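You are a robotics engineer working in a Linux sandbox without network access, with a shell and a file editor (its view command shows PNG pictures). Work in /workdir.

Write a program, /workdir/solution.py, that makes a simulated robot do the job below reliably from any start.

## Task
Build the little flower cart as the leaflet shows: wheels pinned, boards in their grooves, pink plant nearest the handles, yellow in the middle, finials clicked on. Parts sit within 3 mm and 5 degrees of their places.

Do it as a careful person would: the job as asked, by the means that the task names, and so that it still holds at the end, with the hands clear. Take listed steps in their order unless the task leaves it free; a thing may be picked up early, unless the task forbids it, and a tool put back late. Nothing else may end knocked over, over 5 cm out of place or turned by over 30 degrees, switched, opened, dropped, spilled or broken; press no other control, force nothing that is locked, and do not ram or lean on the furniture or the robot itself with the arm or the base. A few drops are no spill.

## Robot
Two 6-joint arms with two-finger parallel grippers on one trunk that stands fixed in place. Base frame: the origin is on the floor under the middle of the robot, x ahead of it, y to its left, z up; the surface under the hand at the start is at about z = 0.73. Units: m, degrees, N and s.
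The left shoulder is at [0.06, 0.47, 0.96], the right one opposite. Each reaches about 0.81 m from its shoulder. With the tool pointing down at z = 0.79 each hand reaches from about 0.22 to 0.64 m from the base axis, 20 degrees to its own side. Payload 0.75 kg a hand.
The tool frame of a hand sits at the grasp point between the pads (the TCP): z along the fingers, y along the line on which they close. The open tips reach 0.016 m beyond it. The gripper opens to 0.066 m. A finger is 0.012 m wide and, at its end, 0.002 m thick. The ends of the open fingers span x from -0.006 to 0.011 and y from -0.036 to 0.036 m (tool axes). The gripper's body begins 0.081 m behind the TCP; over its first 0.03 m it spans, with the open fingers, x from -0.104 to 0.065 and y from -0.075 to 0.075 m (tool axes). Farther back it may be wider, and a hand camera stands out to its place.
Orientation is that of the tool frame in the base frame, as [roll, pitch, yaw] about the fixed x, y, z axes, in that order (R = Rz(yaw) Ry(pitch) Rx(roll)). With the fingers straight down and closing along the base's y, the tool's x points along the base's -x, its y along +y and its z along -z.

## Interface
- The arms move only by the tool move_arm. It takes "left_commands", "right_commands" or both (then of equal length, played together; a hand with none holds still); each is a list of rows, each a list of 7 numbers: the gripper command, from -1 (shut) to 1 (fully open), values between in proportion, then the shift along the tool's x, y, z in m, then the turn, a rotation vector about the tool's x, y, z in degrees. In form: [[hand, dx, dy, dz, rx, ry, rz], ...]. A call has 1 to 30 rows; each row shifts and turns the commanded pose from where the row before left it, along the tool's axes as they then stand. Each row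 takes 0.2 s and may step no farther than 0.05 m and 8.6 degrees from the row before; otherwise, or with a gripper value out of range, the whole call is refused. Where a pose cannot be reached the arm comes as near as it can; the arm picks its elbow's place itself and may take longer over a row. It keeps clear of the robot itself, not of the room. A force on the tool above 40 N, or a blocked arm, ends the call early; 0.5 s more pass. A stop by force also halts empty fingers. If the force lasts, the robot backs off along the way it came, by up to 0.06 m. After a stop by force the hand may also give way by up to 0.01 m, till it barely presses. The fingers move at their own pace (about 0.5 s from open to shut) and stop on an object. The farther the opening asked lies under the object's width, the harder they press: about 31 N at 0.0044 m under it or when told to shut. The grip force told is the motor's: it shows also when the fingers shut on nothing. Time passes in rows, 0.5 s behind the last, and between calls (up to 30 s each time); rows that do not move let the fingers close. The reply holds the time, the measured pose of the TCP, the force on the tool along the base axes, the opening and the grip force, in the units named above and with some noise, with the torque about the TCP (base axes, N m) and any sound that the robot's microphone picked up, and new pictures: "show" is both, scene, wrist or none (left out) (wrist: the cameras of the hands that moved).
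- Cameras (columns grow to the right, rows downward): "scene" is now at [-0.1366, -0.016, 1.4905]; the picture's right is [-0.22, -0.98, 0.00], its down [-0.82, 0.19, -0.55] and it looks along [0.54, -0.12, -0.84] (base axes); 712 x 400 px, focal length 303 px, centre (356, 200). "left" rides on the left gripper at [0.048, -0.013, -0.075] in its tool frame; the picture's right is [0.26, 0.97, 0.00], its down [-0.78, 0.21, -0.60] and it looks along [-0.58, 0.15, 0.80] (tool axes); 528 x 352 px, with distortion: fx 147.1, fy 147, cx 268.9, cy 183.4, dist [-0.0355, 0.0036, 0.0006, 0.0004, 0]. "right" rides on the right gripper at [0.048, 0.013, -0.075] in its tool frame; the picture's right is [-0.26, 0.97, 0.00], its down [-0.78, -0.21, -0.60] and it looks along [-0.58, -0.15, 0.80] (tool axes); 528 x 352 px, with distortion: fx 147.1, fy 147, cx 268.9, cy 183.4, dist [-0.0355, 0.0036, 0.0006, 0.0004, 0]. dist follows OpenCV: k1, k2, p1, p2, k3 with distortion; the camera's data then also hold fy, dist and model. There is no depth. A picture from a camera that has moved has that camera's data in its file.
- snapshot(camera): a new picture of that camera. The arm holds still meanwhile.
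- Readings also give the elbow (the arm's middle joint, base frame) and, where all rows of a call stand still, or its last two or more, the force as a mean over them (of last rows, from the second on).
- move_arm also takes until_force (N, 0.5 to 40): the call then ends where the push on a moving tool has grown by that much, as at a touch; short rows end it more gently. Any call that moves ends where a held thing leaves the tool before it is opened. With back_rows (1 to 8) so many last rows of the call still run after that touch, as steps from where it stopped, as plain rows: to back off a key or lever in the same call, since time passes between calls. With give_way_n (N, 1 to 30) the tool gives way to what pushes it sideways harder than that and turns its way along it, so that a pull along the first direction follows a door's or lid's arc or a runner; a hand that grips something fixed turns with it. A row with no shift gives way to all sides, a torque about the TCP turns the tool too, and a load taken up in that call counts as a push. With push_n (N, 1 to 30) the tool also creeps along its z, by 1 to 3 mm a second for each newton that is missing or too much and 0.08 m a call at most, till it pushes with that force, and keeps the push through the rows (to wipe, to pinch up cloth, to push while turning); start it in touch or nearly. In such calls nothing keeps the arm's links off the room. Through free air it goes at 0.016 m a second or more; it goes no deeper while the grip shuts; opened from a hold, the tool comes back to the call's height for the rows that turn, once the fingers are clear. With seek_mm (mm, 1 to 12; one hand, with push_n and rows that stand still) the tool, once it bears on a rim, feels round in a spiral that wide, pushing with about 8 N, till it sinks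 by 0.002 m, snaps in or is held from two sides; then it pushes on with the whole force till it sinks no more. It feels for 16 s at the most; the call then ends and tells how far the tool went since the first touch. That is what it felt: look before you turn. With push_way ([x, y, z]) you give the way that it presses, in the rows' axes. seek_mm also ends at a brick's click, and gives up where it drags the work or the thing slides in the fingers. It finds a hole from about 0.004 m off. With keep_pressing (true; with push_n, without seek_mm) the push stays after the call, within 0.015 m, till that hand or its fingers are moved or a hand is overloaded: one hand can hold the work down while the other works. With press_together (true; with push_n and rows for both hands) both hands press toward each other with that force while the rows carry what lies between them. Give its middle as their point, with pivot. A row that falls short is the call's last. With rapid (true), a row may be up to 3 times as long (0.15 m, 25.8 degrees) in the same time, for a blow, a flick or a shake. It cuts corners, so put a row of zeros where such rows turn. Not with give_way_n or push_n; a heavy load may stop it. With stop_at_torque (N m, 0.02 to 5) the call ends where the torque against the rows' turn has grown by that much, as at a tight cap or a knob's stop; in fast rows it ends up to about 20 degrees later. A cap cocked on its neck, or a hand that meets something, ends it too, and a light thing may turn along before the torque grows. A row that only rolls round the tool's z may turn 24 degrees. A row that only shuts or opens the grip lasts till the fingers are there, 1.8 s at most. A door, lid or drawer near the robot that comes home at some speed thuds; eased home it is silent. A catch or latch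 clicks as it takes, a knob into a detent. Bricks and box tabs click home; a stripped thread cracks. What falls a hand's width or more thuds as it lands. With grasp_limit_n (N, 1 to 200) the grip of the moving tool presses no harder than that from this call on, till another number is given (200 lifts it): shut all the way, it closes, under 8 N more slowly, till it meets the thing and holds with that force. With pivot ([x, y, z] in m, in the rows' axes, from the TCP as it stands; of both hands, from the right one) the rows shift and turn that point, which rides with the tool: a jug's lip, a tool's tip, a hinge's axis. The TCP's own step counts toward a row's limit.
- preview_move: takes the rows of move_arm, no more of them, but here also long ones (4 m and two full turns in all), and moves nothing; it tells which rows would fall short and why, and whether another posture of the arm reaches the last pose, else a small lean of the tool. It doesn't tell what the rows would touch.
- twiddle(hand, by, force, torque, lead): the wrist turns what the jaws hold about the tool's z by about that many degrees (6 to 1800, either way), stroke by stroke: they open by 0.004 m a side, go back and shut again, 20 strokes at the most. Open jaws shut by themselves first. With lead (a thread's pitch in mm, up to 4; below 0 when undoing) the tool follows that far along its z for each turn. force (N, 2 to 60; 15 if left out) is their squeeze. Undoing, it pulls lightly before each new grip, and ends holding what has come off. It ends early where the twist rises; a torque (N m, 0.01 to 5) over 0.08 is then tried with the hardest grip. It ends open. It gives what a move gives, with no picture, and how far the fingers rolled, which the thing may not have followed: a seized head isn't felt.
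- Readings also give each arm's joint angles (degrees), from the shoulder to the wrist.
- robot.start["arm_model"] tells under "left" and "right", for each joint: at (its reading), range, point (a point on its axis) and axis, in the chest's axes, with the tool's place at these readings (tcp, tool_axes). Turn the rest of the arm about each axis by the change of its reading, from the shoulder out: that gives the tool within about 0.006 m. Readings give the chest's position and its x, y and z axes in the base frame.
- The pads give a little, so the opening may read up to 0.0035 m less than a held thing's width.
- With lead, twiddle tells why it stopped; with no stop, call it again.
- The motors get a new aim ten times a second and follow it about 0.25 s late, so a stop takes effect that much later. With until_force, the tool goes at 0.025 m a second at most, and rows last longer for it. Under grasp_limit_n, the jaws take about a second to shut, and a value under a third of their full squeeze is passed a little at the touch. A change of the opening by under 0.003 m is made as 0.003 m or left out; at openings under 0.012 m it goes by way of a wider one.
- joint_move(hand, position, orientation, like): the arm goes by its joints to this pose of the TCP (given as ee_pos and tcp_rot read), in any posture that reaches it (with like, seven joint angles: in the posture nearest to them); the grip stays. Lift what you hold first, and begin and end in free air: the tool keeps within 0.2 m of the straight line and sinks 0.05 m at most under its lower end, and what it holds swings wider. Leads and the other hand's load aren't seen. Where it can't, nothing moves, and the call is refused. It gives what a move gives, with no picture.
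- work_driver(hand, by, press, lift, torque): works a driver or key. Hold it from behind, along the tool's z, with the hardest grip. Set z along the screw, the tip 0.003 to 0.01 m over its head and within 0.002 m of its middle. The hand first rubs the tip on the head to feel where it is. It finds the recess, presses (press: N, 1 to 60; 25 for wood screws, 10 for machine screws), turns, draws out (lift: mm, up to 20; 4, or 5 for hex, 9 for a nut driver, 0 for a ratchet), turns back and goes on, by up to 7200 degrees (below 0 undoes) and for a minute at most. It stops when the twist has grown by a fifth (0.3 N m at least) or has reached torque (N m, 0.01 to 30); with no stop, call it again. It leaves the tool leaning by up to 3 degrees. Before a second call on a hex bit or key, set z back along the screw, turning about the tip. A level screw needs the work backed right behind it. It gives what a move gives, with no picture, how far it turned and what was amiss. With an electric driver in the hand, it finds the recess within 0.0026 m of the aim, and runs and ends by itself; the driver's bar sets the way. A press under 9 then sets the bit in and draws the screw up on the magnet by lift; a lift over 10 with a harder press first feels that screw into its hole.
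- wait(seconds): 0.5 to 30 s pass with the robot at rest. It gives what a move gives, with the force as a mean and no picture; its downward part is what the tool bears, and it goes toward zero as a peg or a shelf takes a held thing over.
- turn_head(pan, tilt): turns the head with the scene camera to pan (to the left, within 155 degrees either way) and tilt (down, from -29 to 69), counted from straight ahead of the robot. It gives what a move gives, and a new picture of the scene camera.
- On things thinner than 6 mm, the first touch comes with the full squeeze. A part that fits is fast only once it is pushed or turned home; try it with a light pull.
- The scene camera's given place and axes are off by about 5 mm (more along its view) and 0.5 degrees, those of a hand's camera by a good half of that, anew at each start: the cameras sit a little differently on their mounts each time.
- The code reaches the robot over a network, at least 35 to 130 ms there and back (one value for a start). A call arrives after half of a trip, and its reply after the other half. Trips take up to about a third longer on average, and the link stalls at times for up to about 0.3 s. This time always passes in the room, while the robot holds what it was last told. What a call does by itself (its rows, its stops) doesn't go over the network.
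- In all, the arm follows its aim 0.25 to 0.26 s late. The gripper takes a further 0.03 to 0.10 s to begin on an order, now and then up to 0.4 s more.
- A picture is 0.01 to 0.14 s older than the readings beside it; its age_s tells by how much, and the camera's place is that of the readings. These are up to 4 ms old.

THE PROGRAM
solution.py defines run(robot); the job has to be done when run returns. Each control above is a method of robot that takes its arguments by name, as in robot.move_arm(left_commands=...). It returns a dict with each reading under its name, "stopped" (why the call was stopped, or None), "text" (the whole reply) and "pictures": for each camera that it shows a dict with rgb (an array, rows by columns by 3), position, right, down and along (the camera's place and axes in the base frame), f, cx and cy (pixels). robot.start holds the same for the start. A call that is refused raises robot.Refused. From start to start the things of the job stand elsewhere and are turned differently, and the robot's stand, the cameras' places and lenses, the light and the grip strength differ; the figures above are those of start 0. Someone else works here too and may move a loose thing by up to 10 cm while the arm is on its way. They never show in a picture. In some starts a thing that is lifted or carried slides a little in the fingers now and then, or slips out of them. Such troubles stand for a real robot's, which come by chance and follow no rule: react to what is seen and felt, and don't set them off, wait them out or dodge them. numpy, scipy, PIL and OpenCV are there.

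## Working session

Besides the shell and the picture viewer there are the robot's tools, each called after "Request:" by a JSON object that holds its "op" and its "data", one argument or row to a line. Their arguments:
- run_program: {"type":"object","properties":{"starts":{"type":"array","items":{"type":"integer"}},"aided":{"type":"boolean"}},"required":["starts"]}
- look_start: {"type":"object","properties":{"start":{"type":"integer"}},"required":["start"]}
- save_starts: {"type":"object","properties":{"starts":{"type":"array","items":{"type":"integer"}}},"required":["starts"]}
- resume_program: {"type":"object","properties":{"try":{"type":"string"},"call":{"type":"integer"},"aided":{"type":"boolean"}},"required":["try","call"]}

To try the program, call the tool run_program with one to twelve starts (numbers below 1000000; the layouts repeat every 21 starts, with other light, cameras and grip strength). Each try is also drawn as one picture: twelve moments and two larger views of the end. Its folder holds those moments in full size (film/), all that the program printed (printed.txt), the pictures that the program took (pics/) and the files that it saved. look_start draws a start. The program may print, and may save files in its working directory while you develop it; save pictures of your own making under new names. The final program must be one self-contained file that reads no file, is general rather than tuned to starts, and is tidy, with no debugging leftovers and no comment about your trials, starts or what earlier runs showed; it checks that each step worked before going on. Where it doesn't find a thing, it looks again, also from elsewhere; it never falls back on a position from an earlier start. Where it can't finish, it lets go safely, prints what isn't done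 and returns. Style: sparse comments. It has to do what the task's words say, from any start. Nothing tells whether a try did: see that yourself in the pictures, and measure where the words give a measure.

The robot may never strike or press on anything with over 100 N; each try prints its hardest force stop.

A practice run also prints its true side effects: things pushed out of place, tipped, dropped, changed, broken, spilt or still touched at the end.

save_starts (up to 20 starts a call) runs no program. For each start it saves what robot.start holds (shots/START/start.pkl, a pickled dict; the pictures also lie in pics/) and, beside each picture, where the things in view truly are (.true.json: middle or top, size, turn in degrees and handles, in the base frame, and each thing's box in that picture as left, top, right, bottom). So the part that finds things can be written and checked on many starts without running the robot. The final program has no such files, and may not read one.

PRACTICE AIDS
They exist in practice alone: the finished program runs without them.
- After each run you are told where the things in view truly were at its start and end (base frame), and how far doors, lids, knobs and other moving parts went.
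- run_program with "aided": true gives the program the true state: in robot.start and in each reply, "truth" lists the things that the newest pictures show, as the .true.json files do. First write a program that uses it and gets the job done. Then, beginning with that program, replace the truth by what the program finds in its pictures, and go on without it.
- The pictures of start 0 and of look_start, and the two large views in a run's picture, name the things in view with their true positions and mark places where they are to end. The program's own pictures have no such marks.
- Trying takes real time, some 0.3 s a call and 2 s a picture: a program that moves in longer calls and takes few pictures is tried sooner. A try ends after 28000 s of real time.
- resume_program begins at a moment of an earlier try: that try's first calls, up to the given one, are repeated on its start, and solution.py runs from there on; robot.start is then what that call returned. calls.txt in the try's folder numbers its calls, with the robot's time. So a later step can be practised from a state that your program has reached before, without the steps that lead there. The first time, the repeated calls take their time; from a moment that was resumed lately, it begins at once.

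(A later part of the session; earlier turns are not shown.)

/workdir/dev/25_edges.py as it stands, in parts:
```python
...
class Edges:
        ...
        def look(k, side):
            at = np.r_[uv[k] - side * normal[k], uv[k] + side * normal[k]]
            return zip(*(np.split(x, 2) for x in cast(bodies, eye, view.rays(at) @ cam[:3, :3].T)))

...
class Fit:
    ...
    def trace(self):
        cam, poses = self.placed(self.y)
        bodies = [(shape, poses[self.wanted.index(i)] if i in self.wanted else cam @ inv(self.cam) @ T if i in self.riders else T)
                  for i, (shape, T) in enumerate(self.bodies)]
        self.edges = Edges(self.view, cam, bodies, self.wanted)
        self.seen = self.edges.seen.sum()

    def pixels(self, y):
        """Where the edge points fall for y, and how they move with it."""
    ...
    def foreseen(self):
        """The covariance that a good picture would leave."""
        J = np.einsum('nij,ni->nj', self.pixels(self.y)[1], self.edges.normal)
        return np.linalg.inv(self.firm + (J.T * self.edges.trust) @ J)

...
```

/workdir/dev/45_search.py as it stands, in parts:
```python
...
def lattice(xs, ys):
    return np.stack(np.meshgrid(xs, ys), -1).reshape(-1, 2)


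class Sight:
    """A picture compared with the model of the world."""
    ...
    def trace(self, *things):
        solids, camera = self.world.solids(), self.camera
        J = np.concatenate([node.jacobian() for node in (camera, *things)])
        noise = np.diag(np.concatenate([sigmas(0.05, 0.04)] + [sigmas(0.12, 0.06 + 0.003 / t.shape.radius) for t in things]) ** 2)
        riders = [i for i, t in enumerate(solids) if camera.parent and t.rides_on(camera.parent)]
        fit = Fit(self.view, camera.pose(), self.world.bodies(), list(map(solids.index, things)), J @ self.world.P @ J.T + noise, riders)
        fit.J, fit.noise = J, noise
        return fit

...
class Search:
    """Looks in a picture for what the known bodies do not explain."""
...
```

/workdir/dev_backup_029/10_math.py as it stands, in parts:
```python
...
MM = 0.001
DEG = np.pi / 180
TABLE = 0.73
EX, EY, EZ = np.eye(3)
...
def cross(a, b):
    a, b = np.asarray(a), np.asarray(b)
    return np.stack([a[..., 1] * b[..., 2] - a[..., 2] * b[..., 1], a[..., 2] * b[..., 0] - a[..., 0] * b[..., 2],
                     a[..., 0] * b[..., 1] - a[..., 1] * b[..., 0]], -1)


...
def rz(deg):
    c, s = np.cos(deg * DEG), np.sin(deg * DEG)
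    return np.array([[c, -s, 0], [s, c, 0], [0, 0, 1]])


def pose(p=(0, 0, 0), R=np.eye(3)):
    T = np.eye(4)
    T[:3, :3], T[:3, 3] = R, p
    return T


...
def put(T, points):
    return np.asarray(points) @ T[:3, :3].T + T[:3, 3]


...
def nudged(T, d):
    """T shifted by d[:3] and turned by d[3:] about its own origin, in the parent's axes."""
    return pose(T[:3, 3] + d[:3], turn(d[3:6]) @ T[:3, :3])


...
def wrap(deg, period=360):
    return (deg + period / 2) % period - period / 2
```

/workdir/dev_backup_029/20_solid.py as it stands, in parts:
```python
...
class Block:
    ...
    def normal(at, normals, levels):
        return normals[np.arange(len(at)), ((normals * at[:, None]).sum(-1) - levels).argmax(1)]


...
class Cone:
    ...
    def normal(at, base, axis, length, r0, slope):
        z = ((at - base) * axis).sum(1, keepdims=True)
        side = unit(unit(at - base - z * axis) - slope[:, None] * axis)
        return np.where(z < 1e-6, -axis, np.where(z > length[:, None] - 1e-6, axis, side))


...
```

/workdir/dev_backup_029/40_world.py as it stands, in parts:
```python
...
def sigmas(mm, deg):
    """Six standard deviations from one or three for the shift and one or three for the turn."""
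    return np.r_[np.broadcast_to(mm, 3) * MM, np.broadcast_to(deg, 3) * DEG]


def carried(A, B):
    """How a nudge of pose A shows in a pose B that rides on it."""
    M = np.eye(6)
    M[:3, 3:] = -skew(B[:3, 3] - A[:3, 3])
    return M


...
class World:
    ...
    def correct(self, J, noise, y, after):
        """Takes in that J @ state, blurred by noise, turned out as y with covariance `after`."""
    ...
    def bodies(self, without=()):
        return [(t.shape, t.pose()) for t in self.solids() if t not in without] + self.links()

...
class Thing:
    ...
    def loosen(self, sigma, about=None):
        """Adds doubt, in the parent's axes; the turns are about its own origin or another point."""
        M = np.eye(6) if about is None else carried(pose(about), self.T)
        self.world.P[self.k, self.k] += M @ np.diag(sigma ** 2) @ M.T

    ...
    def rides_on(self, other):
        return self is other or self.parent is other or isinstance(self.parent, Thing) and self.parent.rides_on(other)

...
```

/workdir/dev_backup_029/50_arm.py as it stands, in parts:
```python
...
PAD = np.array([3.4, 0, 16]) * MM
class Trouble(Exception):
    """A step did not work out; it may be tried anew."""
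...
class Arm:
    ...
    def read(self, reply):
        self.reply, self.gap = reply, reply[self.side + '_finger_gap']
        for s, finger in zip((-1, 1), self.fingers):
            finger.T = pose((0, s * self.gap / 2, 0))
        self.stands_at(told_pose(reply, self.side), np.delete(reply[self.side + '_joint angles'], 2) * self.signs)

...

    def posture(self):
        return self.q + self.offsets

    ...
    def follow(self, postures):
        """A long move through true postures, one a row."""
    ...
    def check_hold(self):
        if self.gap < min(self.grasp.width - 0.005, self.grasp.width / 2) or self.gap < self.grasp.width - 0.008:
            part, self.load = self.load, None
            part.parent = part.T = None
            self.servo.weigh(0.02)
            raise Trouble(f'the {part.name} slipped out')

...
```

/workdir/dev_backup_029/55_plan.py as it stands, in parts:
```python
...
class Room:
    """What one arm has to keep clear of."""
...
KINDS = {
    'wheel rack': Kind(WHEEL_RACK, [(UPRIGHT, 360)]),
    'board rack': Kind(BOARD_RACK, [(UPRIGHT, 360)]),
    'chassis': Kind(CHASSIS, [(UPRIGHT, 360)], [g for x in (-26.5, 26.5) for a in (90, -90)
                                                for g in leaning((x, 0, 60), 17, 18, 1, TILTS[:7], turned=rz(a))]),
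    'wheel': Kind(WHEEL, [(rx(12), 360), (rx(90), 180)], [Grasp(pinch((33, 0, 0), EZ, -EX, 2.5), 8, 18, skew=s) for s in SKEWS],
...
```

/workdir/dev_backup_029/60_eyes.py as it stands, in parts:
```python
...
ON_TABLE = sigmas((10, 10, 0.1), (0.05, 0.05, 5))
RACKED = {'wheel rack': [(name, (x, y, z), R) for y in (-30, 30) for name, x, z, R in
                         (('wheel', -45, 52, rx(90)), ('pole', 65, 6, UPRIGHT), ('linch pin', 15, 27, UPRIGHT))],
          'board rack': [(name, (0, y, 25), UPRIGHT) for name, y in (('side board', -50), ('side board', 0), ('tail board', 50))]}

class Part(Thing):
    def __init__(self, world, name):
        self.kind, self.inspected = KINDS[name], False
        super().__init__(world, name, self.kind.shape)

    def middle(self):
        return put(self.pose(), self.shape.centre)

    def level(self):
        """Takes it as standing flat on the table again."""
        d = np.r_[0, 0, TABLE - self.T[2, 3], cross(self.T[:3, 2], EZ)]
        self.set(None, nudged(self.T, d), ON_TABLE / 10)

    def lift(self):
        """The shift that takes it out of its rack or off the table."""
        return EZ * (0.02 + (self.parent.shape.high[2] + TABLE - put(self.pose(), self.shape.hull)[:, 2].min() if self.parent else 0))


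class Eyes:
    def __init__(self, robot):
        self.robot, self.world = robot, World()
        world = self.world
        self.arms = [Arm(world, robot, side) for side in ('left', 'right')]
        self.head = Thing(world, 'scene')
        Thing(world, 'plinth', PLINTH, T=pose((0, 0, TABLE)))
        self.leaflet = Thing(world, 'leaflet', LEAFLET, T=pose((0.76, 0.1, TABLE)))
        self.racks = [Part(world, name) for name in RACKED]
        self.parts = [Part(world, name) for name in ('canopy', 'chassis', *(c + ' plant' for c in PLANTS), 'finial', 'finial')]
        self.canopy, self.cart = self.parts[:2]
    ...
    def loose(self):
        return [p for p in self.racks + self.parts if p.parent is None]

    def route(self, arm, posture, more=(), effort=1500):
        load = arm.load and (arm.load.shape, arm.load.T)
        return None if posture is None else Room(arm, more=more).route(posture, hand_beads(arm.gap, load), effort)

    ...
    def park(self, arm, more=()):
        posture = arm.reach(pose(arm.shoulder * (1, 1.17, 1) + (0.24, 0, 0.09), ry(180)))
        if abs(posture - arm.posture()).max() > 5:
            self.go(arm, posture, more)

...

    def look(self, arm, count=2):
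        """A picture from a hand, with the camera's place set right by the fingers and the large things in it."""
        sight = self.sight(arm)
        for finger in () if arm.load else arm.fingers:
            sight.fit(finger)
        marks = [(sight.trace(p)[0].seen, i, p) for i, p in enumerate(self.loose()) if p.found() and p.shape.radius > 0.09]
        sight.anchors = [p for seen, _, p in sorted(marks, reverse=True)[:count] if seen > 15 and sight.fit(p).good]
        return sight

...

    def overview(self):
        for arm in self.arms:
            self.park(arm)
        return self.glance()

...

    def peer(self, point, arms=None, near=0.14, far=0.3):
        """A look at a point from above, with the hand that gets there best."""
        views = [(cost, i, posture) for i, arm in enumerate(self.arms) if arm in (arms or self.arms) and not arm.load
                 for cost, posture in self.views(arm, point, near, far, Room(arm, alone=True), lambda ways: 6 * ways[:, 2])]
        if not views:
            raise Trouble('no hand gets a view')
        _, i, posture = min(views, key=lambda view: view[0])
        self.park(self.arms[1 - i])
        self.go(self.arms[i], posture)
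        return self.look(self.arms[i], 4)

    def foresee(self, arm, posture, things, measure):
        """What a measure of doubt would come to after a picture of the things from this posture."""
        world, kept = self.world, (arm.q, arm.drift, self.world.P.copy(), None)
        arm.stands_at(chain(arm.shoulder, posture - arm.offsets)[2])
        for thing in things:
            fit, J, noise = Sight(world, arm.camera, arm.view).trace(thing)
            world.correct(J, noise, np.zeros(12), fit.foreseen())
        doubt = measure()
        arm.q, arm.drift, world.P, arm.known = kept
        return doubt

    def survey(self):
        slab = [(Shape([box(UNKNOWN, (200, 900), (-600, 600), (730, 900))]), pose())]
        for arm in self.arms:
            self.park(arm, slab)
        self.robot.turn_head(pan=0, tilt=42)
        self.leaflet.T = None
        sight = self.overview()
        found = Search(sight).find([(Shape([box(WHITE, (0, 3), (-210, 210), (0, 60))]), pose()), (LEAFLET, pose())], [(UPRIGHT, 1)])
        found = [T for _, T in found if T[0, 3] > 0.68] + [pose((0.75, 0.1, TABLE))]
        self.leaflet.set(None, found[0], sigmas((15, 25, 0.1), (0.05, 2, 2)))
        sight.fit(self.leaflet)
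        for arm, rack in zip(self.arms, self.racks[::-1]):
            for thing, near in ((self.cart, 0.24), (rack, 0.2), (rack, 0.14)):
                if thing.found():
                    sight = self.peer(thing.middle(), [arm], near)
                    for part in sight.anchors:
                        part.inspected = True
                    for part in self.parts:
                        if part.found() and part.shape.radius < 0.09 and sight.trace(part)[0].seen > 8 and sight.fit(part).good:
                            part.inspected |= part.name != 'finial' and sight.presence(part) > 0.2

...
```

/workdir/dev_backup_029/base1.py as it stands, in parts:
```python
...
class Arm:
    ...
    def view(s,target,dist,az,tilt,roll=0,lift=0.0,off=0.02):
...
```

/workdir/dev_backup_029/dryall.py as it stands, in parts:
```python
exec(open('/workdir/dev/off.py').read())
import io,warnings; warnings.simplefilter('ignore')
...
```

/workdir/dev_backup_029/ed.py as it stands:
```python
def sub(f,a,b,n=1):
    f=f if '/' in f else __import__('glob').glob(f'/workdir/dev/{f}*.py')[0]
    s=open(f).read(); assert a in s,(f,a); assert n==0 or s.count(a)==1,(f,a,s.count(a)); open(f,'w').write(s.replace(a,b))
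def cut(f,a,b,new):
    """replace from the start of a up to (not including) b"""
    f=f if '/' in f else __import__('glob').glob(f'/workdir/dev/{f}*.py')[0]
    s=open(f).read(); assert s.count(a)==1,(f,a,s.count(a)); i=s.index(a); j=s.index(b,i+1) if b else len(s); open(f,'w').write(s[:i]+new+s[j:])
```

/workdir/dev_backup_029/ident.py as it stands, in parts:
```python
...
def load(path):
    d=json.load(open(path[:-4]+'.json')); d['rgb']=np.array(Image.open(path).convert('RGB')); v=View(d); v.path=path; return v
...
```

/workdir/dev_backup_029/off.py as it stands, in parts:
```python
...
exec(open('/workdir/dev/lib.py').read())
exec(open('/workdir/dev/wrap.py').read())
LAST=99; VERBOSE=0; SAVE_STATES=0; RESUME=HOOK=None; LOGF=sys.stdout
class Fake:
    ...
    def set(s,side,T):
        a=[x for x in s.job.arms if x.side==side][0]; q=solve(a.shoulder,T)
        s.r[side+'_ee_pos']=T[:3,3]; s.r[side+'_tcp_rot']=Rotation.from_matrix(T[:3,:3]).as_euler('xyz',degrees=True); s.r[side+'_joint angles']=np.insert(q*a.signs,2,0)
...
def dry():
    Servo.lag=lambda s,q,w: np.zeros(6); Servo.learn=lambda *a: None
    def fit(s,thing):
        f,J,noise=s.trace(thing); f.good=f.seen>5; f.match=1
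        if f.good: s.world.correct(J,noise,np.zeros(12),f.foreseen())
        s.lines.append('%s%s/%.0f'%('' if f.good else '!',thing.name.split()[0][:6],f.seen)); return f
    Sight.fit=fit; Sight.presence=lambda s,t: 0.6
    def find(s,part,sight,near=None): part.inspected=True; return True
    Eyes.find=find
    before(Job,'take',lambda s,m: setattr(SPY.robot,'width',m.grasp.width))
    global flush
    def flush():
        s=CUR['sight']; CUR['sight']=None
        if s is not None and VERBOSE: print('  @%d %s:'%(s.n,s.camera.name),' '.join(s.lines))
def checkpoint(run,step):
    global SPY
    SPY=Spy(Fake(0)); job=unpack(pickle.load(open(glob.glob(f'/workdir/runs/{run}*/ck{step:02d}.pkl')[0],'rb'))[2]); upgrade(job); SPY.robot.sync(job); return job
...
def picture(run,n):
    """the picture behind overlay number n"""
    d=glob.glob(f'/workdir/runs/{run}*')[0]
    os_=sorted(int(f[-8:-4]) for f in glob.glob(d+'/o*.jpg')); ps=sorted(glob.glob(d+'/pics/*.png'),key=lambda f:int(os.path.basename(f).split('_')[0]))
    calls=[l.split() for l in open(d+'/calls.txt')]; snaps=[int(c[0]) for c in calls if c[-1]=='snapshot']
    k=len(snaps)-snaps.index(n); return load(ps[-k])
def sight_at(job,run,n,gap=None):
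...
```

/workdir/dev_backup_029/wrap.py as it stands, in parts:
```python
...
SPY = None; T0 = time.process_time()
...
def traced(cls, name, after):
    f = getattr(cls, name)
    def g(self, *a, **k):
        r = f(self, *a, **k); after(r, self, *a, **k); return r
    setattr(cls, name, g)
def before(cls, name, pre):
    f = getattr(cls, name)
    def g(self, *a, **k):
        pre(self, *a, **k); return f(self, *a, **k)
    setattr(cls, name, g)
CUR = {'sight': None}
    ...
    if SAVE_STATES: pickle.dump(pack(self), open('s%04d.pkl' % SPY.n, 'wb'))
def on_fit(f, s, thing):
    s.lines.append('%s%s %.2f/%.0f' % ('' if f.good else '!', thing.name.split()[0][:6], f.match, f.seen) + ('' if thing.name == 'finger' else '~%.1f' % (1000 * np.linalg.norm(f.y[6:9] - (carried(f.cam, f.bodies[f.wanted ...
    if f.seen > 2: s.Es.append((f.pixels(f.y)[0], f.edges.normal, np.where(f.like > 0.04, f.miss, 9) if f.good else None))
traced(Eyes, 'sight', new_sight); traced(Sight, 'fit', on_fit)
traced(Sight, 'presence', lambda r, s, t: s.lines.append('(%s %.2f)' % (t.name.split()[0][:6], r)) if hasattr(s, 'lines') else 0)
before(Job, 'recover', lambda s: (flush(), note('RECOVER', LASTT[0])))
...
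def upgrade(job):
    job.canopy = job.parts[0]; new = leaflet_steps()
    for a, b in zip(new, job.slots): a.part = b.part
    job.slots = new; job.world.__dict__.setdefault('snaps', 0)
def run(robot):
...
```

```bash
cd /workdir && cat > /tmp/e2.py <<'EOF'
exec(open('/workdir/dev/ed.py').read())
sub('45','''        noise = np.diag(np.concatenate([sigmas(0.05, 0.04)] + [sigmas(0.12, 0.06 + 0.003 / t.shape.radius) for t in things]) ** 2)
''','''        rough = [sigmas(0.12, 0.06 + 0.003 / t.shape.radius) * (3 if isinstance(t.parent, Thing) else 1) for t in things]
        noise = np.diag(np.concatenate([sigmas(0.05, 0.04), *rough]) ** 2)
''')
sub('50','''    def posture(self):
''','''    def unsettle(self):
        for k, sigma in ((self.k_offsets, np.array([0.3, 0.3, 0.3, 1, 1, 1]) * DEG), (self.k_drift, self.DRIFT * 1.5)):
            self.world.P[k, k] += np.diag(sigma ** 2)
        self.camera.loosen(sigmas(0.5, 0.1))

    def posture(self):
''')
sub('50','''            part, self.load = self.load, None
            part.parent = part.T = None
''','''            part, self.load = self.load, None
            part.lose()
''')
cut('60','class Part(Thing):','class Eyes:','''class Part(Thing):
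    def __init__(self, world, name):
        self.kind, self.inspected, self.last_seen = KINDS[name], False, None
        super().__init__(world, name, self.kind.shape)

    def middle(self):
        return put(self.pose(), self.shape.centre)

    def held(self):
        return isinstance(self.parent, Arm)

    def lose(self):
        self.last_seen = self.middle() if self.found() else self.last_seen
        self.parent, self.T, self.inspected = None, None, False

    def unsettle(self):
        if self.held():
            self.loosen(sigmas((3, 0.2, 3), (1, 9, 1)), PAD)
        else:
            self.loosen(sigmas(1, 1.5) if self.parent else ON_TABLE / 2.5)

    def level(self):
        """Takes it as standing flat on the table again."""
        d = np.r_[0, 0, TABLE - self.T[2, 3], cross(self.T[:3, 2], EZ)]
        self.set(None, nudged(self.T, d), ON_TABLE / 10)


''')
cut('60','    def look(self, arm, count=2):','    def overview(self):','''    def look(self, arm, *parts):
        """A picture from a hand. The fingers and the larger things in it set the camera's place right."""
        sight = self.sight(arm)
        if not arm.load:
            sight.fit(*arm.fingers)
        marks = [p for p in self.racks + self.parts if p.found() and p.shape.radius > 0.03 and not any(map(p.rides_on, self.arms))]
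        marks = marks and list(itertools.compress(marks, sight.trace(*marks).edges.seen > 6))
        if marks:
            sight.fit(*marks, doubting=[arm, *marks])
        for part in parts:
            if part not in sight.found:
                sight.fit(part, doubting=[part])
        return sight

    def find(self, part, sight, near=None):
        """Searches a picture for a part on the table."""
        riders = [(p.shape, p.T) for p in self.parts if p.parent is part]
        part.lose()
        found = Search(sight).find([(part.shape, pose())] + riders, part.kind.rests, near)
        for quality, T in found[:2]:
            trials = []
            for U in (T, T @ pose(R=rz(180)))[:1 + (part is self.cart or part in self.racks)]:
                part.set(None, U, ON_TABLE)
                trials.append((sight.trace(part).run(1000).score + 5 * (U is T), U))
            part.set(None, max(trials, key=lambda trial: trial[0])[1], ON_TABLE)
            if part.shape.radius < 0.05:
                part.loosen(sigmas(0, (0, 0, 15)))
            fits, close = sight.fit(part), sight.camera is not self.head
            if (fits or not close) and sight.presence(part) + quality > (0.25 if close or not fits else 0.14):
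                part.inspected = close
                return True
        part.T = None
        return False

    def glance(self):
        """Checks from the head that the loose things are where they were, and searches for the others."""
        sight = self.sight()
        for part in self.loose():
            if part.found():
                presence, fit = sight.presence(part), sight.trace(*self.group(part)).run(300)
                if presence < -0.1 or fit.seen > 40 and fit.match < 0.45 and presence < 0.4:
                    part.lose()
        for part in self.loose():
            if not part.found():
                self.find(part, sight)
        return sight

''')
sub('60','''    def route(self, arm, posture''','''    def group(self, part):
        """A part with the larger things that ride on it."""
        return [part] + [p for p in self.parts if p is not part and p.rides_on(part) and p.shape.radius > 0.03]

    def route(self, arm, posture''')
cut('60','    def peer(self','    def foresee(','''    def peer(self, point, arms=None, near=0.14, side=np.zeros(3)):
        """A look at a point from above, or rather from one side, with the hand that gets there best; None if none does."""
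        views = [(cost, i, posture) for i, arm in enumerate(self.arms) if arm in (arms or self.arms) and not arm.load
                 for cost, posture in self.views(arm, point, near, 0.3, Room(arm, alone=True), lambda ways: 6 * ways @ (EZ + side))]
        for _, i, posture in sorted(views, key=lambda view: view[0])[:3]:
            self.park(self.arms[1 - i])
            way = self.route(self.arms[i], posture)
            if way:
                self.arms[i].follow(way)
                return self.look(self.arms[i])
        return None

''')
sub('60','''            fit, J, noise = Sight(world, arm.camera, arm.view).trace(thing)
            world.correct(J, noise, np.zeros(12), fit.foreseen())
''','''            fit = Sight(world, arm.camera, arm.view).trace(thing)
            world.correct(fit.J, fit.noise, fit.y, fit.foreseen())
''')
cut('60','''                if thing.found():
                    sight = self.peer(thing''',None,'''                sight = thing.found() and self.peer(thing.middle(), [arm], near)
                for part in self.racks + self.parts if sight else ():
                    if part.found() and not part.inspected and (part in sight.found or part.parent in sight.found):
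                        part.inspected = sight.presence(part) > 0.3

    def sits(self, part, holder, T):
        """Whether close looks show a part at T on a rack or on the cart."""
        part.set(holder, T, sigmas(1, 1.5))
        evidence = 0
        for side in (0 * EX, 0.7 * EY, -0.7 * EY):
            sight = self.peer(part.middle(), side=side)
            if sight:
                if part not in sight.found and part.shape.radius > 0.03:
                    sight.fit(part, doubting=[part])
                evidence += sight.presence(part)
            if abs(evidence) > 0.25:
                break
        part.inspected = evidence > 0.05
        if not part.inspected:
            part.parent = part.T = None
        return part.inspected

    def lies(self, part):
        """Whether a close look shows a part on the table about where it is taken to be."""
        place = part.middle()
        sight = self.peer(place, near=0.13 + part.shape.radius * 0.6)
        part.inspected = bool(sight) and (part in sight.found and sight.presence(part) > 0.3 or self.find(part, sight, place))
        return part.inspected

    def racked(self, part):
        """Whether a missing part is in one of the free places of its rack."""
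        for rack in self.racks:
            for name, place, R in RACKED[rack.name]:
                T = pose(np.multiply(place, MM), R)
                if name == part.name and not any(p.parent is rack and np.linalg.norm(p.T[:3, 3] - T[:3, 3]) < 0.015 for p in self.parts):
                    self.inspect(rack)
                    if self.sits(part, rack, T):
                        return True
        return False

    def inspect(self, part):
        """Makes sure of a part from close by; searches for it if it is not there."""
        if part.parent and not part.held():
            self.inspect(part.parent)
        if part.found() and (part.inspected or (self.sits(part, part.parent, part.T) if part.parent else self.lies(part))):
            return
        hint = part.last_seen
        for attempt in range(2):
            self.overview()
            if part.found() and self.lies(part):
                return
            part.lose()
            if not attempt and hint is not None and self.racked(part):
                return
        places = lattice((0.3, 0.48, 0.66), (-0.2, -0.4, 0, 0.2, 0.4, 0.56))
        if hint is not None:
            places = [hint[:2], *sorted(places, key=lambda place: np.linalg.norm(place - hint[:2]))]
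        for place, side in zip(places, itertools.cycle((0 * EX, -0.3 * EX, 0.3 * EY, -0.3 * EY))):
            sight = self.peer(np.r_[place, TABLE + 0.01], near=0.2, side=side)
            if sight and self.find(part, sight):
                return
        if not self.racked(part):
            raise Trouble(f'the {part.name} is not to be seen')
''')
# dev wrap
w='/workdir/dev/wrap.py'
cut(w,'def on_fit(f, s, thing):','traced(Sight, \'presence\'','''FITS = []
traced(Fit, 'run', lambda r, f, *a: FITS.append(f))
before(Sight, 'fit', lambda s, *a, **k: FITS.clear())
def on_fit(found, s, *things, doubting=()):
    if not FITS or not hasattr(s, 'lines'): return
    f = FITS[-1]
    if len(FITS) > 1:
        took = f.good.any() and f.match > FITS[0].match + 0.1 + 2 / FITS[0].seen
        s.lines.append('{%s %.2f>%.2f}' % ('BOLD' if took else 'no', FITS[0].match, f.match)); f = f if took else FITS[0]
    if things[0].name == 'finger': s.lines.append('f%.2f' % f.match)
    else:
        for k, t in enumerate(things):
            s.lines.append('%s%s %.2f/%.0f~%.1f' % ('' if f.good[k] else '!', t.name.replace(' rack', 'R').split()[0][:6], f.matches[k], f.edges.seen[k], 1000 * np.linalg.norm(f.y[6 * k + 6:6 * k + 9] - (carried(f.cam, f.bodies[f.wanted[k]][1]) @ f.y[:6])[:3])))
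        s.lines.append(';')
    if f.seen > 2:
        uv = f.pixels(f.y)[0]
        for k in range(len(things)):
            m = f.edges.owner == k; s.Es.append((uv[m], f.edges.normal[m], np.where(f.like > 0.04, f.miss, 9)[m] if f.good[k] else None))
traced(Eyes, 'sight', new_sight); traced(Sight, 'fit', on_fit)
''')
sub(w,"    job.slots = new;","    for p in job.parts + job.racks: p.__dict__.setdefault('last_seen', None)\n    job.slots = new;")
o='/workdir/dev/off.py'
cut(o,'    def fit(s,thing):','    Sight.fit=fit','''    def fit(s,*things,doubting=()):
        f=s.trace(*things); found=[t for t,n in zip(things,f.edges.seen) if n>5]
        if found: s.world.correct(f.J,f.noise,f.y,f.foreseen())
        s.found+=found; return found
''')
open(o,'a').write('''
def look_at(job,run,n,*parts,gap=0.066):
    s=sight_at(job,run,n,gap); job.sight=lambda arm=None: s; SPY.n=n; CUR['sight']=s
    if s.camera is not job.head: job.look(s.camera.parent,*parts)
    return s
''')
EOF
python /tmp/e2.py; cat dev/lib.py; ls runs
```

```text
import sys, json, glob, pickle, time
from PIL import Image
SRC=sorted(glob.glob('/workdir/dev/[0-9][0-9]_*.py'))
for f in SRC: exec(compile(open(f).read(),f,'exec'))
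def load(path):
    d=json.load(open(path[:-4]+'.json')); d['rgb']=np.array(Image.open(path).convert('RGB')); v=View(d); v.path=path; return v
def render(view,cam,bodies):
    W,H=view.size; u,v=np.meshgrid(np.arange(W),np.arange(H)); rays=view.rays(np.stack([u,v],-1).reshape(-1,2))@cam[:3,:3].T
    out=[]
    for k in range(0,len(rays),20000):
        t,c,n,w=cast(bodies,cam[:3,3],rays[k:k+20000]); out.append(COLOURS[c]*(0.68+0.32*n[:,2:]+0.08*n[:,:1]))
    return np.concatenate(out).reshape(H,W,3).astype(np.uint8)
def overlay(view,Es,sc=3,crop=True,pad=15,flip=True):
    """Es: list of (uv, normal, residual or None)"""
    im=cv2.resize(view.rgb.clip(0,255).astype(np.uint8),None,fx=sc,fy=sc,interpolation=cv2.INTER_CUBIC)
    for uv,nn,res in Es:
        for k,(p,n) in enumerate(zip(uv,nn)):
            t=np.array([n[1],-n[0]])*0.6; a=((p+0.5-t)*sc-0.5)*16; b=((p+0.5+t)*sc-0.5)*16
            col=(0,255,255) if res is None else ((0,255,0) if abs(res[k])<0.5 else (255,255,0) if abs(res[k])<1.0 else (255,0,255))
            cv2.line(im,tuple(int(x) for x in a),tuple(int(x) for x in b),col,1,cv2.LINE_AA,4)
    uv=np.concatenate([e[0] for e in Es]) if Es else []
    if crop is True and len(uv):
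        lo=np.maximum(uv.min(0)-pad,0).astype(int)*sc; hi=(uv.max(0)+pad).astype(int)*sc; im=im[lo[1]:hi[1],lo[0]:hi[0]]
    elif isinstance(crop,tuple): im=im[crop[1]*sc:crop[3]*sc,crop[0]*sc:crop[2]*sc]
    return im[::-1,::-1] if view.size[0]==528 and flip else im
def fitE(f):
    if f.seen<=2: return (np.zeros((0,2)),np.zeros((0,2)),None)
    return (f.pixels(f.y)[0],f.edges.normal,np.where(f.like>0.04,f.miss,9) if getattr(f,'good',True) else None)
def sheet(ims,out,W=1900):
    rows=[[]]
    for i in ims:
        if rows[-1] and sum(j.shape[1] for j in rows[-1])+i.shape[1]>W: rows.append([])
        rows[-1].append(i)
    S=np.zeros((sum(max(j.shape[0] for j in r) for r in rows),max(sum(j.shape[1] for j in r) for r in rows),3),np.uint8); y=0
    for r in rows:
        x=0
        for j in r: S[y:y+j.shape[0],x:x+j.shape[1]]=j; x+=j.shape[1]
        y+=max(j.shape[0] for j in r)
    Image.fromarray(S).save(out)
def show(T): return '[%.4f %.4f %.4f | %.1f %.1f %.1f]'%(*T[:3,3],*Rotation.from_matrix(T[:3,:3]).as_euler('xyz',degrees=True))
002_start1
003_start0
004_start0
005_start0
006_start0
007_start1
008_start2
009_start2
010_start2
011_start0
011_start1
011_start2
011_start3
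011_start4
011_start5
011_start6
011_start7
011_start8
011_start9
012_start0
013_start0
014_start0
015_start1
015_start2
016_start1
017_start1
018_start1
019_start1
020_start1
021_start1
022_start1
023_start1
024_start1
025_start1
026_start1
027_start1
028_start1
029_start0
029_start2
029_start4
```

```bash
cd /workdir && cat > /tmp/t1.py <<'EOF'
exec(open('/workdir/dev/off.py').read())
os.chdir('/tmp')
def survey(run):
    d=glob.glob(f'/workdir/runs/{run}*')[0]; ns=sorted(int(f[-8:-4]) for f in glob.glob(d+'/o*.jpg')); end=pickle.load(open(d+'/ck01.pkl','rb'))[0]
    job=checkpoint(run,0); job.leaflet.T=None
    for n in [n for n in ns if n<=end]:
        t=time.time()
        v=picture(run,n)
        if 'scene' in v.path:
            job.head.set(None,v.told,sigmas(5,0.5)); s=look_at(job,run,n); job.glance(); job.leaflet.set(None,pose((0.76,0,TABLE)),sigmas(1,1)); s.lines=s.lines[-8:]
        else:
            s=look_at(job,run,n)
            for p in job.parts:
                if p.found() and p.shape.radius<0.03: s.presence(p)
        flush(); print('   %.1fs'%(time.time()-t))
    return job
for r in sys.argv[1:]: survey(r)
EOF
OMP_NUM_THREADS=1 python /tmp/t1.py 029_start2 029_start0 029_start4 2>&1 | grep -v "find [wbcpy]"
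```

```text
#10 0s find finial [625.3 355.0 742.0 | -0.0 0.0 -0.0]
#10 0s find finial False
  @10 scene: ; (yellow 0.49) !purple 0.62/4~1.1 ; (purple 0.55) finial 1.00/9~1.2 ; (finial 0.14)
   10.5s
  @15 left: f0.97 wheelR 0.81/74~20.9 boardR 0.72/117~7.1 chassi 0.72/470~10.5 !wheel 0.39/45~18.0 wheel 0.61/57~19.7 side 0.86/50~7.9 side 0.79/48~6.7 tail 0.81/24~5.9 ; (finial 0.00) (linch 0.45) (linch 0.41)
   0.7s
  @19 left: f1.00 {no 0.56>0.65} boardR 0.51/171~5.5 !chassi 0.45/29~4.8 side 0.54/94~5.5 side 0.66/117~5.3 tail 0.56/55~5.0 ; (finial 0.33) (linch 0.00) (linch 0.00)
   0.6s
  @23 left: f0.95 wheelR 0.96/7~2.6 boardR 0.65/178~1.3 chassi 0.75/251~1.1 pink 0.93/14~1.6 yellow 0.87/8~2.2 wheel 0.42/8~2.4 wheel 0.58/16~2.7 side 0.46/86~1.3 side 0.77/151~1.1 tail 0.76/90~1.2 ; (finial 0.30) (linch 0.00) (linch 0.00)
   0.5s
  @30 right: f0.99 {no 0.57>0.64} wheelR 0.79/84~16.3 chassi 0.57/461~14.0 !pink 0.50/21~10.3 !yellow 0.39/17~15.5 !wheel 0.49/33~13.0 !pole 0.06/12~17.1 wheel 0.64/40~14.1 !pole 0.05/13~18.1 ; (finial 0.00) (linch 0.11) (linch 0.31)
   1.0s
  @35 right: f0.99 {BOLD 0.59>0.72} wheelR 0.91/96~11.0 !pole 0.55/60~10.2 !wheel 0.53/87~11.2 pole 0.78/78~9.3 ; (finial 0.00) (linch 0.33) (linch 0.37)
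   0.5s
  @39 right: f0.92 wheelR 0.80/180~1.6 !chassi 0.02/36~2.5 wheel 0.49/126~2.2 pole 0.95/82~2.4 wheel 0.69/119~2.1 pole 0.87/71~1.6 ; (finial 0.00) (linch 0.43) (linch -0.16)
   0.4s
#9 0s find finial [607.6 43.8 738.6 | -0.0 81.0 151.8]
#9 0s find finial [597.6 477.7 738.6 | -0.0 81.0 98.3]
  @9 scene: ; (purple 0.57) finial 0.93/17~2.9 ; (finial 0.32) finial 0.90/14~2.7 ; (finial 0.21)
   11.9s
  @14 left: f0.98 wheelR 0.95/121~4.1 boardR 0.74/77~10.5 chassi 0.75/470~4.1 pink 0.68/33~1.6 wheel 0.61/57~3.3 pole 1.00/9~5.2 wheel 0.69/61~4.5 pole 1.00/11~5.9 side 0.84/62~10.2 side 0.78/63~10.3 ; (finial 0.37) (finial 0.00) (linch 0.48) (linch 0.31)
   0.6s
  @18 left: f0.99 boardR 0.72/173~3.3 side 0.93/93~3.0 side 0.81/119~3.1 tail 0.54/56~3.4 ; (finial 0.00) (finial 0.26) (linch 0.00) (linch 0.00)
   0.3s
  @22 left: f0.91 wheelR 0.62/42~1.5 boardR 0.77/156~0.3 chassi 0.81/190~0.8 yellow 0.78/10~1.6 purple 0.85/9~1.2 wheel 0.64/21~1.2 wheel 0.68/19~1.3 side 0.65/81~0.4 side 0.67/138~0.3 tail 0.69/89~0.3 ; (finial 0.39) (finial 0.00) (linch -0.19) (linch 0.06)
   0.5s
  @30 right: f0.99 wheelR 0.99/74~28.8 chassi 0.80/460~14.7 pink 0.87/20~22.9 yellow 0.90/20~40.6 purple 0.92/22~31.5 wheel 0.65/32~23.0 pole 0.66/32~35.2 pole 0.80/7~35.7 ; (finial 0.58) (finial 0.00) (linch 0.36) (linch 0.00)
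   0.5s
  @34 right: f0.97 wheelR 0.95/126~2.5 wheel 0.73/81~2.3 pole 0.66/88~3.1 wheel 0.58/76~2.0 pole 0.84/22~2.7 ; (finial 0.00) (finial 0.00) (linch 0.50) (linch 0.43)
   0.3s
  @38 right: f0.96 wheelR 0.96/231~1.1 !purple 0.12/8~0.7 wheel 0.58/126~0.8 pole 0.97/77~1.1 wheel 0.66/126~0.9 pole 0.88/66~1.2 ; (finial 0.40) (finial 0.00) (linch 0.49) (linch 0.40)
   0.3s
#9 0s find finial [669.6 375.6 738.6 | -0.0 81.0 -147.9]
#9 0s find finial [574.9 490.5 738.6 | 0.0 81.0 -77.8]
  @9 scene: ; (purple 0.61) finial 1.00/17~0.8 ; (finial 0.46) finial 0.99/17~2.4 ; (finial 0.43)
   11.9s
  @14 left: f0.95 boardR 0.86/123~7.5 canopy 0.87/118~7.4 chassi 0.70/452~8.2 pink 0.85/20~6.8 yellow 0.76/30~11.0 side 0.78/40~7.0 side 0.84/63~7.1 tail 0.79/26~7.0 ; (finial 0.00) (finial 0.00) (linch 0.00) (linch 0.00)
   0.6s
  @19 left: f0.99 boardR 0.71/167~4.0 canopy 0.92/66~5.3 side 0.69/89~3.8 side 0.76/118~3.8 tail 0.55/53~4.1 ; (finial 0.29) (finial 0.34) (linch 0.00) (linch 0.00)
   0.3s
  @24 left: f0.98 !boardR 0.33/197~1.2 canopy 0.98/160~2.1 chassi 0.66/172~1.8 pink 0.76/25~2.0 side 0.76/184~0.8 side 0.86/132~1.2 tail 0.81/83~1.2 ; (finial 0.00) (finial 0.00) (linch 0.00) (linch 0.00)
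   0.4s
  @31 right: f0.99 wheelR 0.92/73~45.1 canopy 0.97/178~26.4 chassi 0.81/424~14.2 yellow 0.93/19~32.6 purple 0.93/17~37.4 wheel 0.66/38~39.8 pole 0.73/15~44.0 wheel 0.72/32~45.0 pole 0.80/15~48.7 ; (finial 0.00) (finial 0.00) (linch 0.42) (linch 0.26)
   0.6s
  @36 right: f0.94 wheelR 0.96/111~4.4 chassi 0.85/64~2.9 yellow 0.92/21~3.6 !purple 0.32/11~3.9 wheel 0.71/56~4.5 pole 0.52/81~4.3 wheel 0.61/89~4.7 pole 0.77/54~4.6 ; (finial 0.00) (finial 0.00) (linch 0.37) (linch 0.00)
   0.3s
  @41 right: f0.95 wheelR 0.93/86~1.6 canopy 0.68/78~3.4 pink 0.56/6~2.2 purple 0.59/24~1.6 wheel 0.49/58~1.1 pole 0.97/5~2.0 wheel 0.44/67~1.2 pole 0.76/9~1.8 ; (finial 0.08) (finial -0.27) (linch 0.27) (linch 0.44)
   0.4s
```

```bash
cd /workdir && OMP_NUM_THREADS=1 python /tmp/t1.py 029_start2 2>&1 | head -12; python - <<'EOF'
from PIL import Image
a=Image.open('/tmp/o0030.jpg').crop((250,50,750,704)).resize((1000,1308),Image.BICUBIC); a.save('/workdir/pics/a.png')
import json,glob
for f in sorted(glob.glob('/workdir/runs/029_start2/pics/*.json'))[:12]:
    if 'true' in f: continue
    d=json.load(open(f)); print(f[-20:],{k:d[k] for k in d if k in('f','fy','cx','cy','dist','age_s','model')})
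EOF
```

```text
#10 0s find wheel rack [594.4 -310.5 730.0 | -0.0 -0.0 -86.7]
#10 0s find board rack [425.3 339.6 730.0 | -0.0 -0.0 -98.6]
#10 0s find canopy False
#10 0s find chassis [481.2 24.4 730.0 | 0.0 -0.0 -83.3]
#10 0s find pink plant [408.8 -186.4 730.0 | -0.0 -0.0 0.0]
#10 0s find yellow plant [437.3 -391.7 730.0 | 0.0 0.0 -0.0]
#10 0s find purple plant [222.6 -248.3 730.0 | 0.0 0.0 0.0]
#10 0s find finial [625.3 355.0 742.0 | -0.0 0.0 -0.0]
#10 0s find finial False
  @10 scene: ; (yellow 0.49) !purple 0.62/4~1.1 ; (purple 0.55) finial 1.00/9~1.2 ; (finial 0.14)
   9.3s
  @15 left: f0.97 wheelR 0.81/74~20.9 boardR 0.72/117~7.1 chassi 0.72/470~10.5 !wheel 0.39/45~18.0 wheel 0.61/57~19.7 side 0.86/50~7.9 side 0.79/48~6.7 tail 0.81/24~5.9 ; (finial 0.00) (linch 0.45) (linch 0.41)
2/pics/000_left.json {'f': 147.1, 'cx': 268.9, 'cy': 183.4, 'fy': 147.0, 'dist': [-0.0355, 0.0036, 0.0006, 0.0004, 0], 'model': 'radial', 'age_s': 0.022}
/pics/000_right.json {'f': 147.1, 'cx': 268.9, 'cy': 183.4, 'fy': 147.0, 'dist': [-0.0355, 0.0036, 0.0006, 0.0004, 0], 'model': 'radial', 'age_s': 0.034}
/pics/000_scene.json {'f': 240.7, 'cx': 356.0, 'cy': 200.0, 'age_s': 0.047}
/pics/012_scene.json {'f': 240.7, 'cx': 356.0, 'cy': 200.0, 'age_s': 0.036}
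/pics/013_scene.json {'f': 240.7, 'cx': 356.0, 'cy': 200.0, 'age_s': 0.03}
2/pics/020_left.json {'f': 147.1, 'cx': 268.9, 'cy': 183.4, 'fy': 147.0, 'dist': [-0.0355, 0.0036, 0.0006, 0.0004, 0], 'model': 'radial', 'age_s': 0.046}
2/pics/025_left.json {'f': 147.1, 'cx': 268.9, 'cy': 183.4, 'fy': 147.0, 'dist': [-0.0355, 0.0036, 0.0006, 0.0004, 0], 'model': 'radial', 'age_s': 0.038}
2/pics/030_left.json {'f': 147.1, 'cx': 268.9, 'cy': 183.4, 'fy': 147.0, 'dist': [-0.0355, 0.0036, 0.0006, 0.0004, 0], 'model': 'radial', 'age_s': 0.019}
/pics/040_right.json {'f': 147.1, 'cx': 268.9, 'cy': 183.4, 'fy': 147.0, 'dist': [-0.0355, 0.0036, 0.0006, 0.0004, 0], 'model': 'radial', 'age_s': 0.029}
/pics/046_right.json {'f': 147.1, 'cx': 268.9, 'cy': 183.4, 'fy': 147.0, 'dist': [-0.0355, 0.0036, 0.0006, 0.0004, 0], 'model': 'radial', 'age_s': 0.047}
/pics/051_right.json {'f': 147.1, 'cx': 268.9, 'cy': 183.4, 'fy': 147.0, 'dist': [-0.0355, 0.0036, 0.0006, 0.0004, 0], 'model': 'radial', 'age_s': 0.027}
/pics/057_right.json {'f': 147.1, 'cx': 268.9, 'cy': 183.4, 'fy': 147.0, 'dist': [-0.0355, 0.0036, 0.0006, 0.0004, 0], 'model': 'radial', 'age_s': 0.021}
```

View /workdir/pics/a.png

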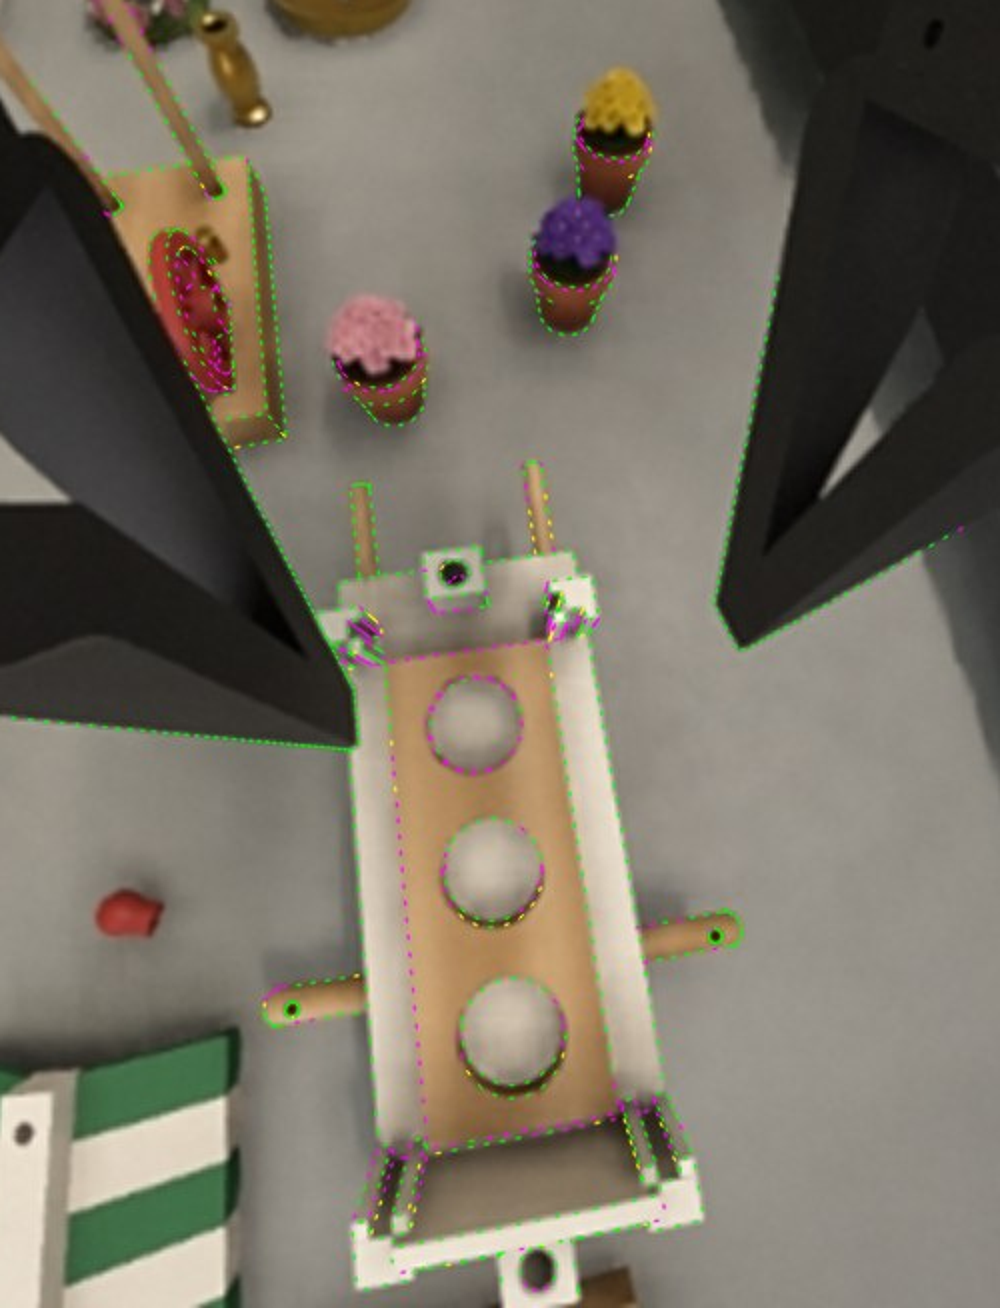

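```bash
cd /workdir && sed -i 's/; s.lines=s.lines\[-8:\]//' /tmp/t1.py && OMP_NUM_THREADS=1 python /tmp/t1.py 029_start2 2>&1 | grep scene; python - <<'EOF'
from PIL import Image
a=Image.open('/tmp/o0030.jpg').crop((150,0,700,704)).resize((880,1126),Image.BICUBIC); b=Image.open('/tmp/o0010.jpg').crop((350,100,1100,650)); S=Image.new('RGB',(1630,1126)); S.paste(a,(0,0)); S.paste(b,(880,0)); S.save('/workdir/pics/a.png')
EOF
```

```text
  @10 scene: wheelR 0.97/46~2.3 ; (wheel 0.74) boardR 0.93/94~2.1 ; (board 0.69) chassi 0.75/166~1.4 ; (chassi 0.65) pink 0.87/14~1.7 ; (pink 0.59) yellow 0.84/14~1.3 ; (yellow 0.49) !purple 0.62/4~1.1 ; (purple 0.55) finial 1.00/9~1.2 ; (finial 0.14)
```

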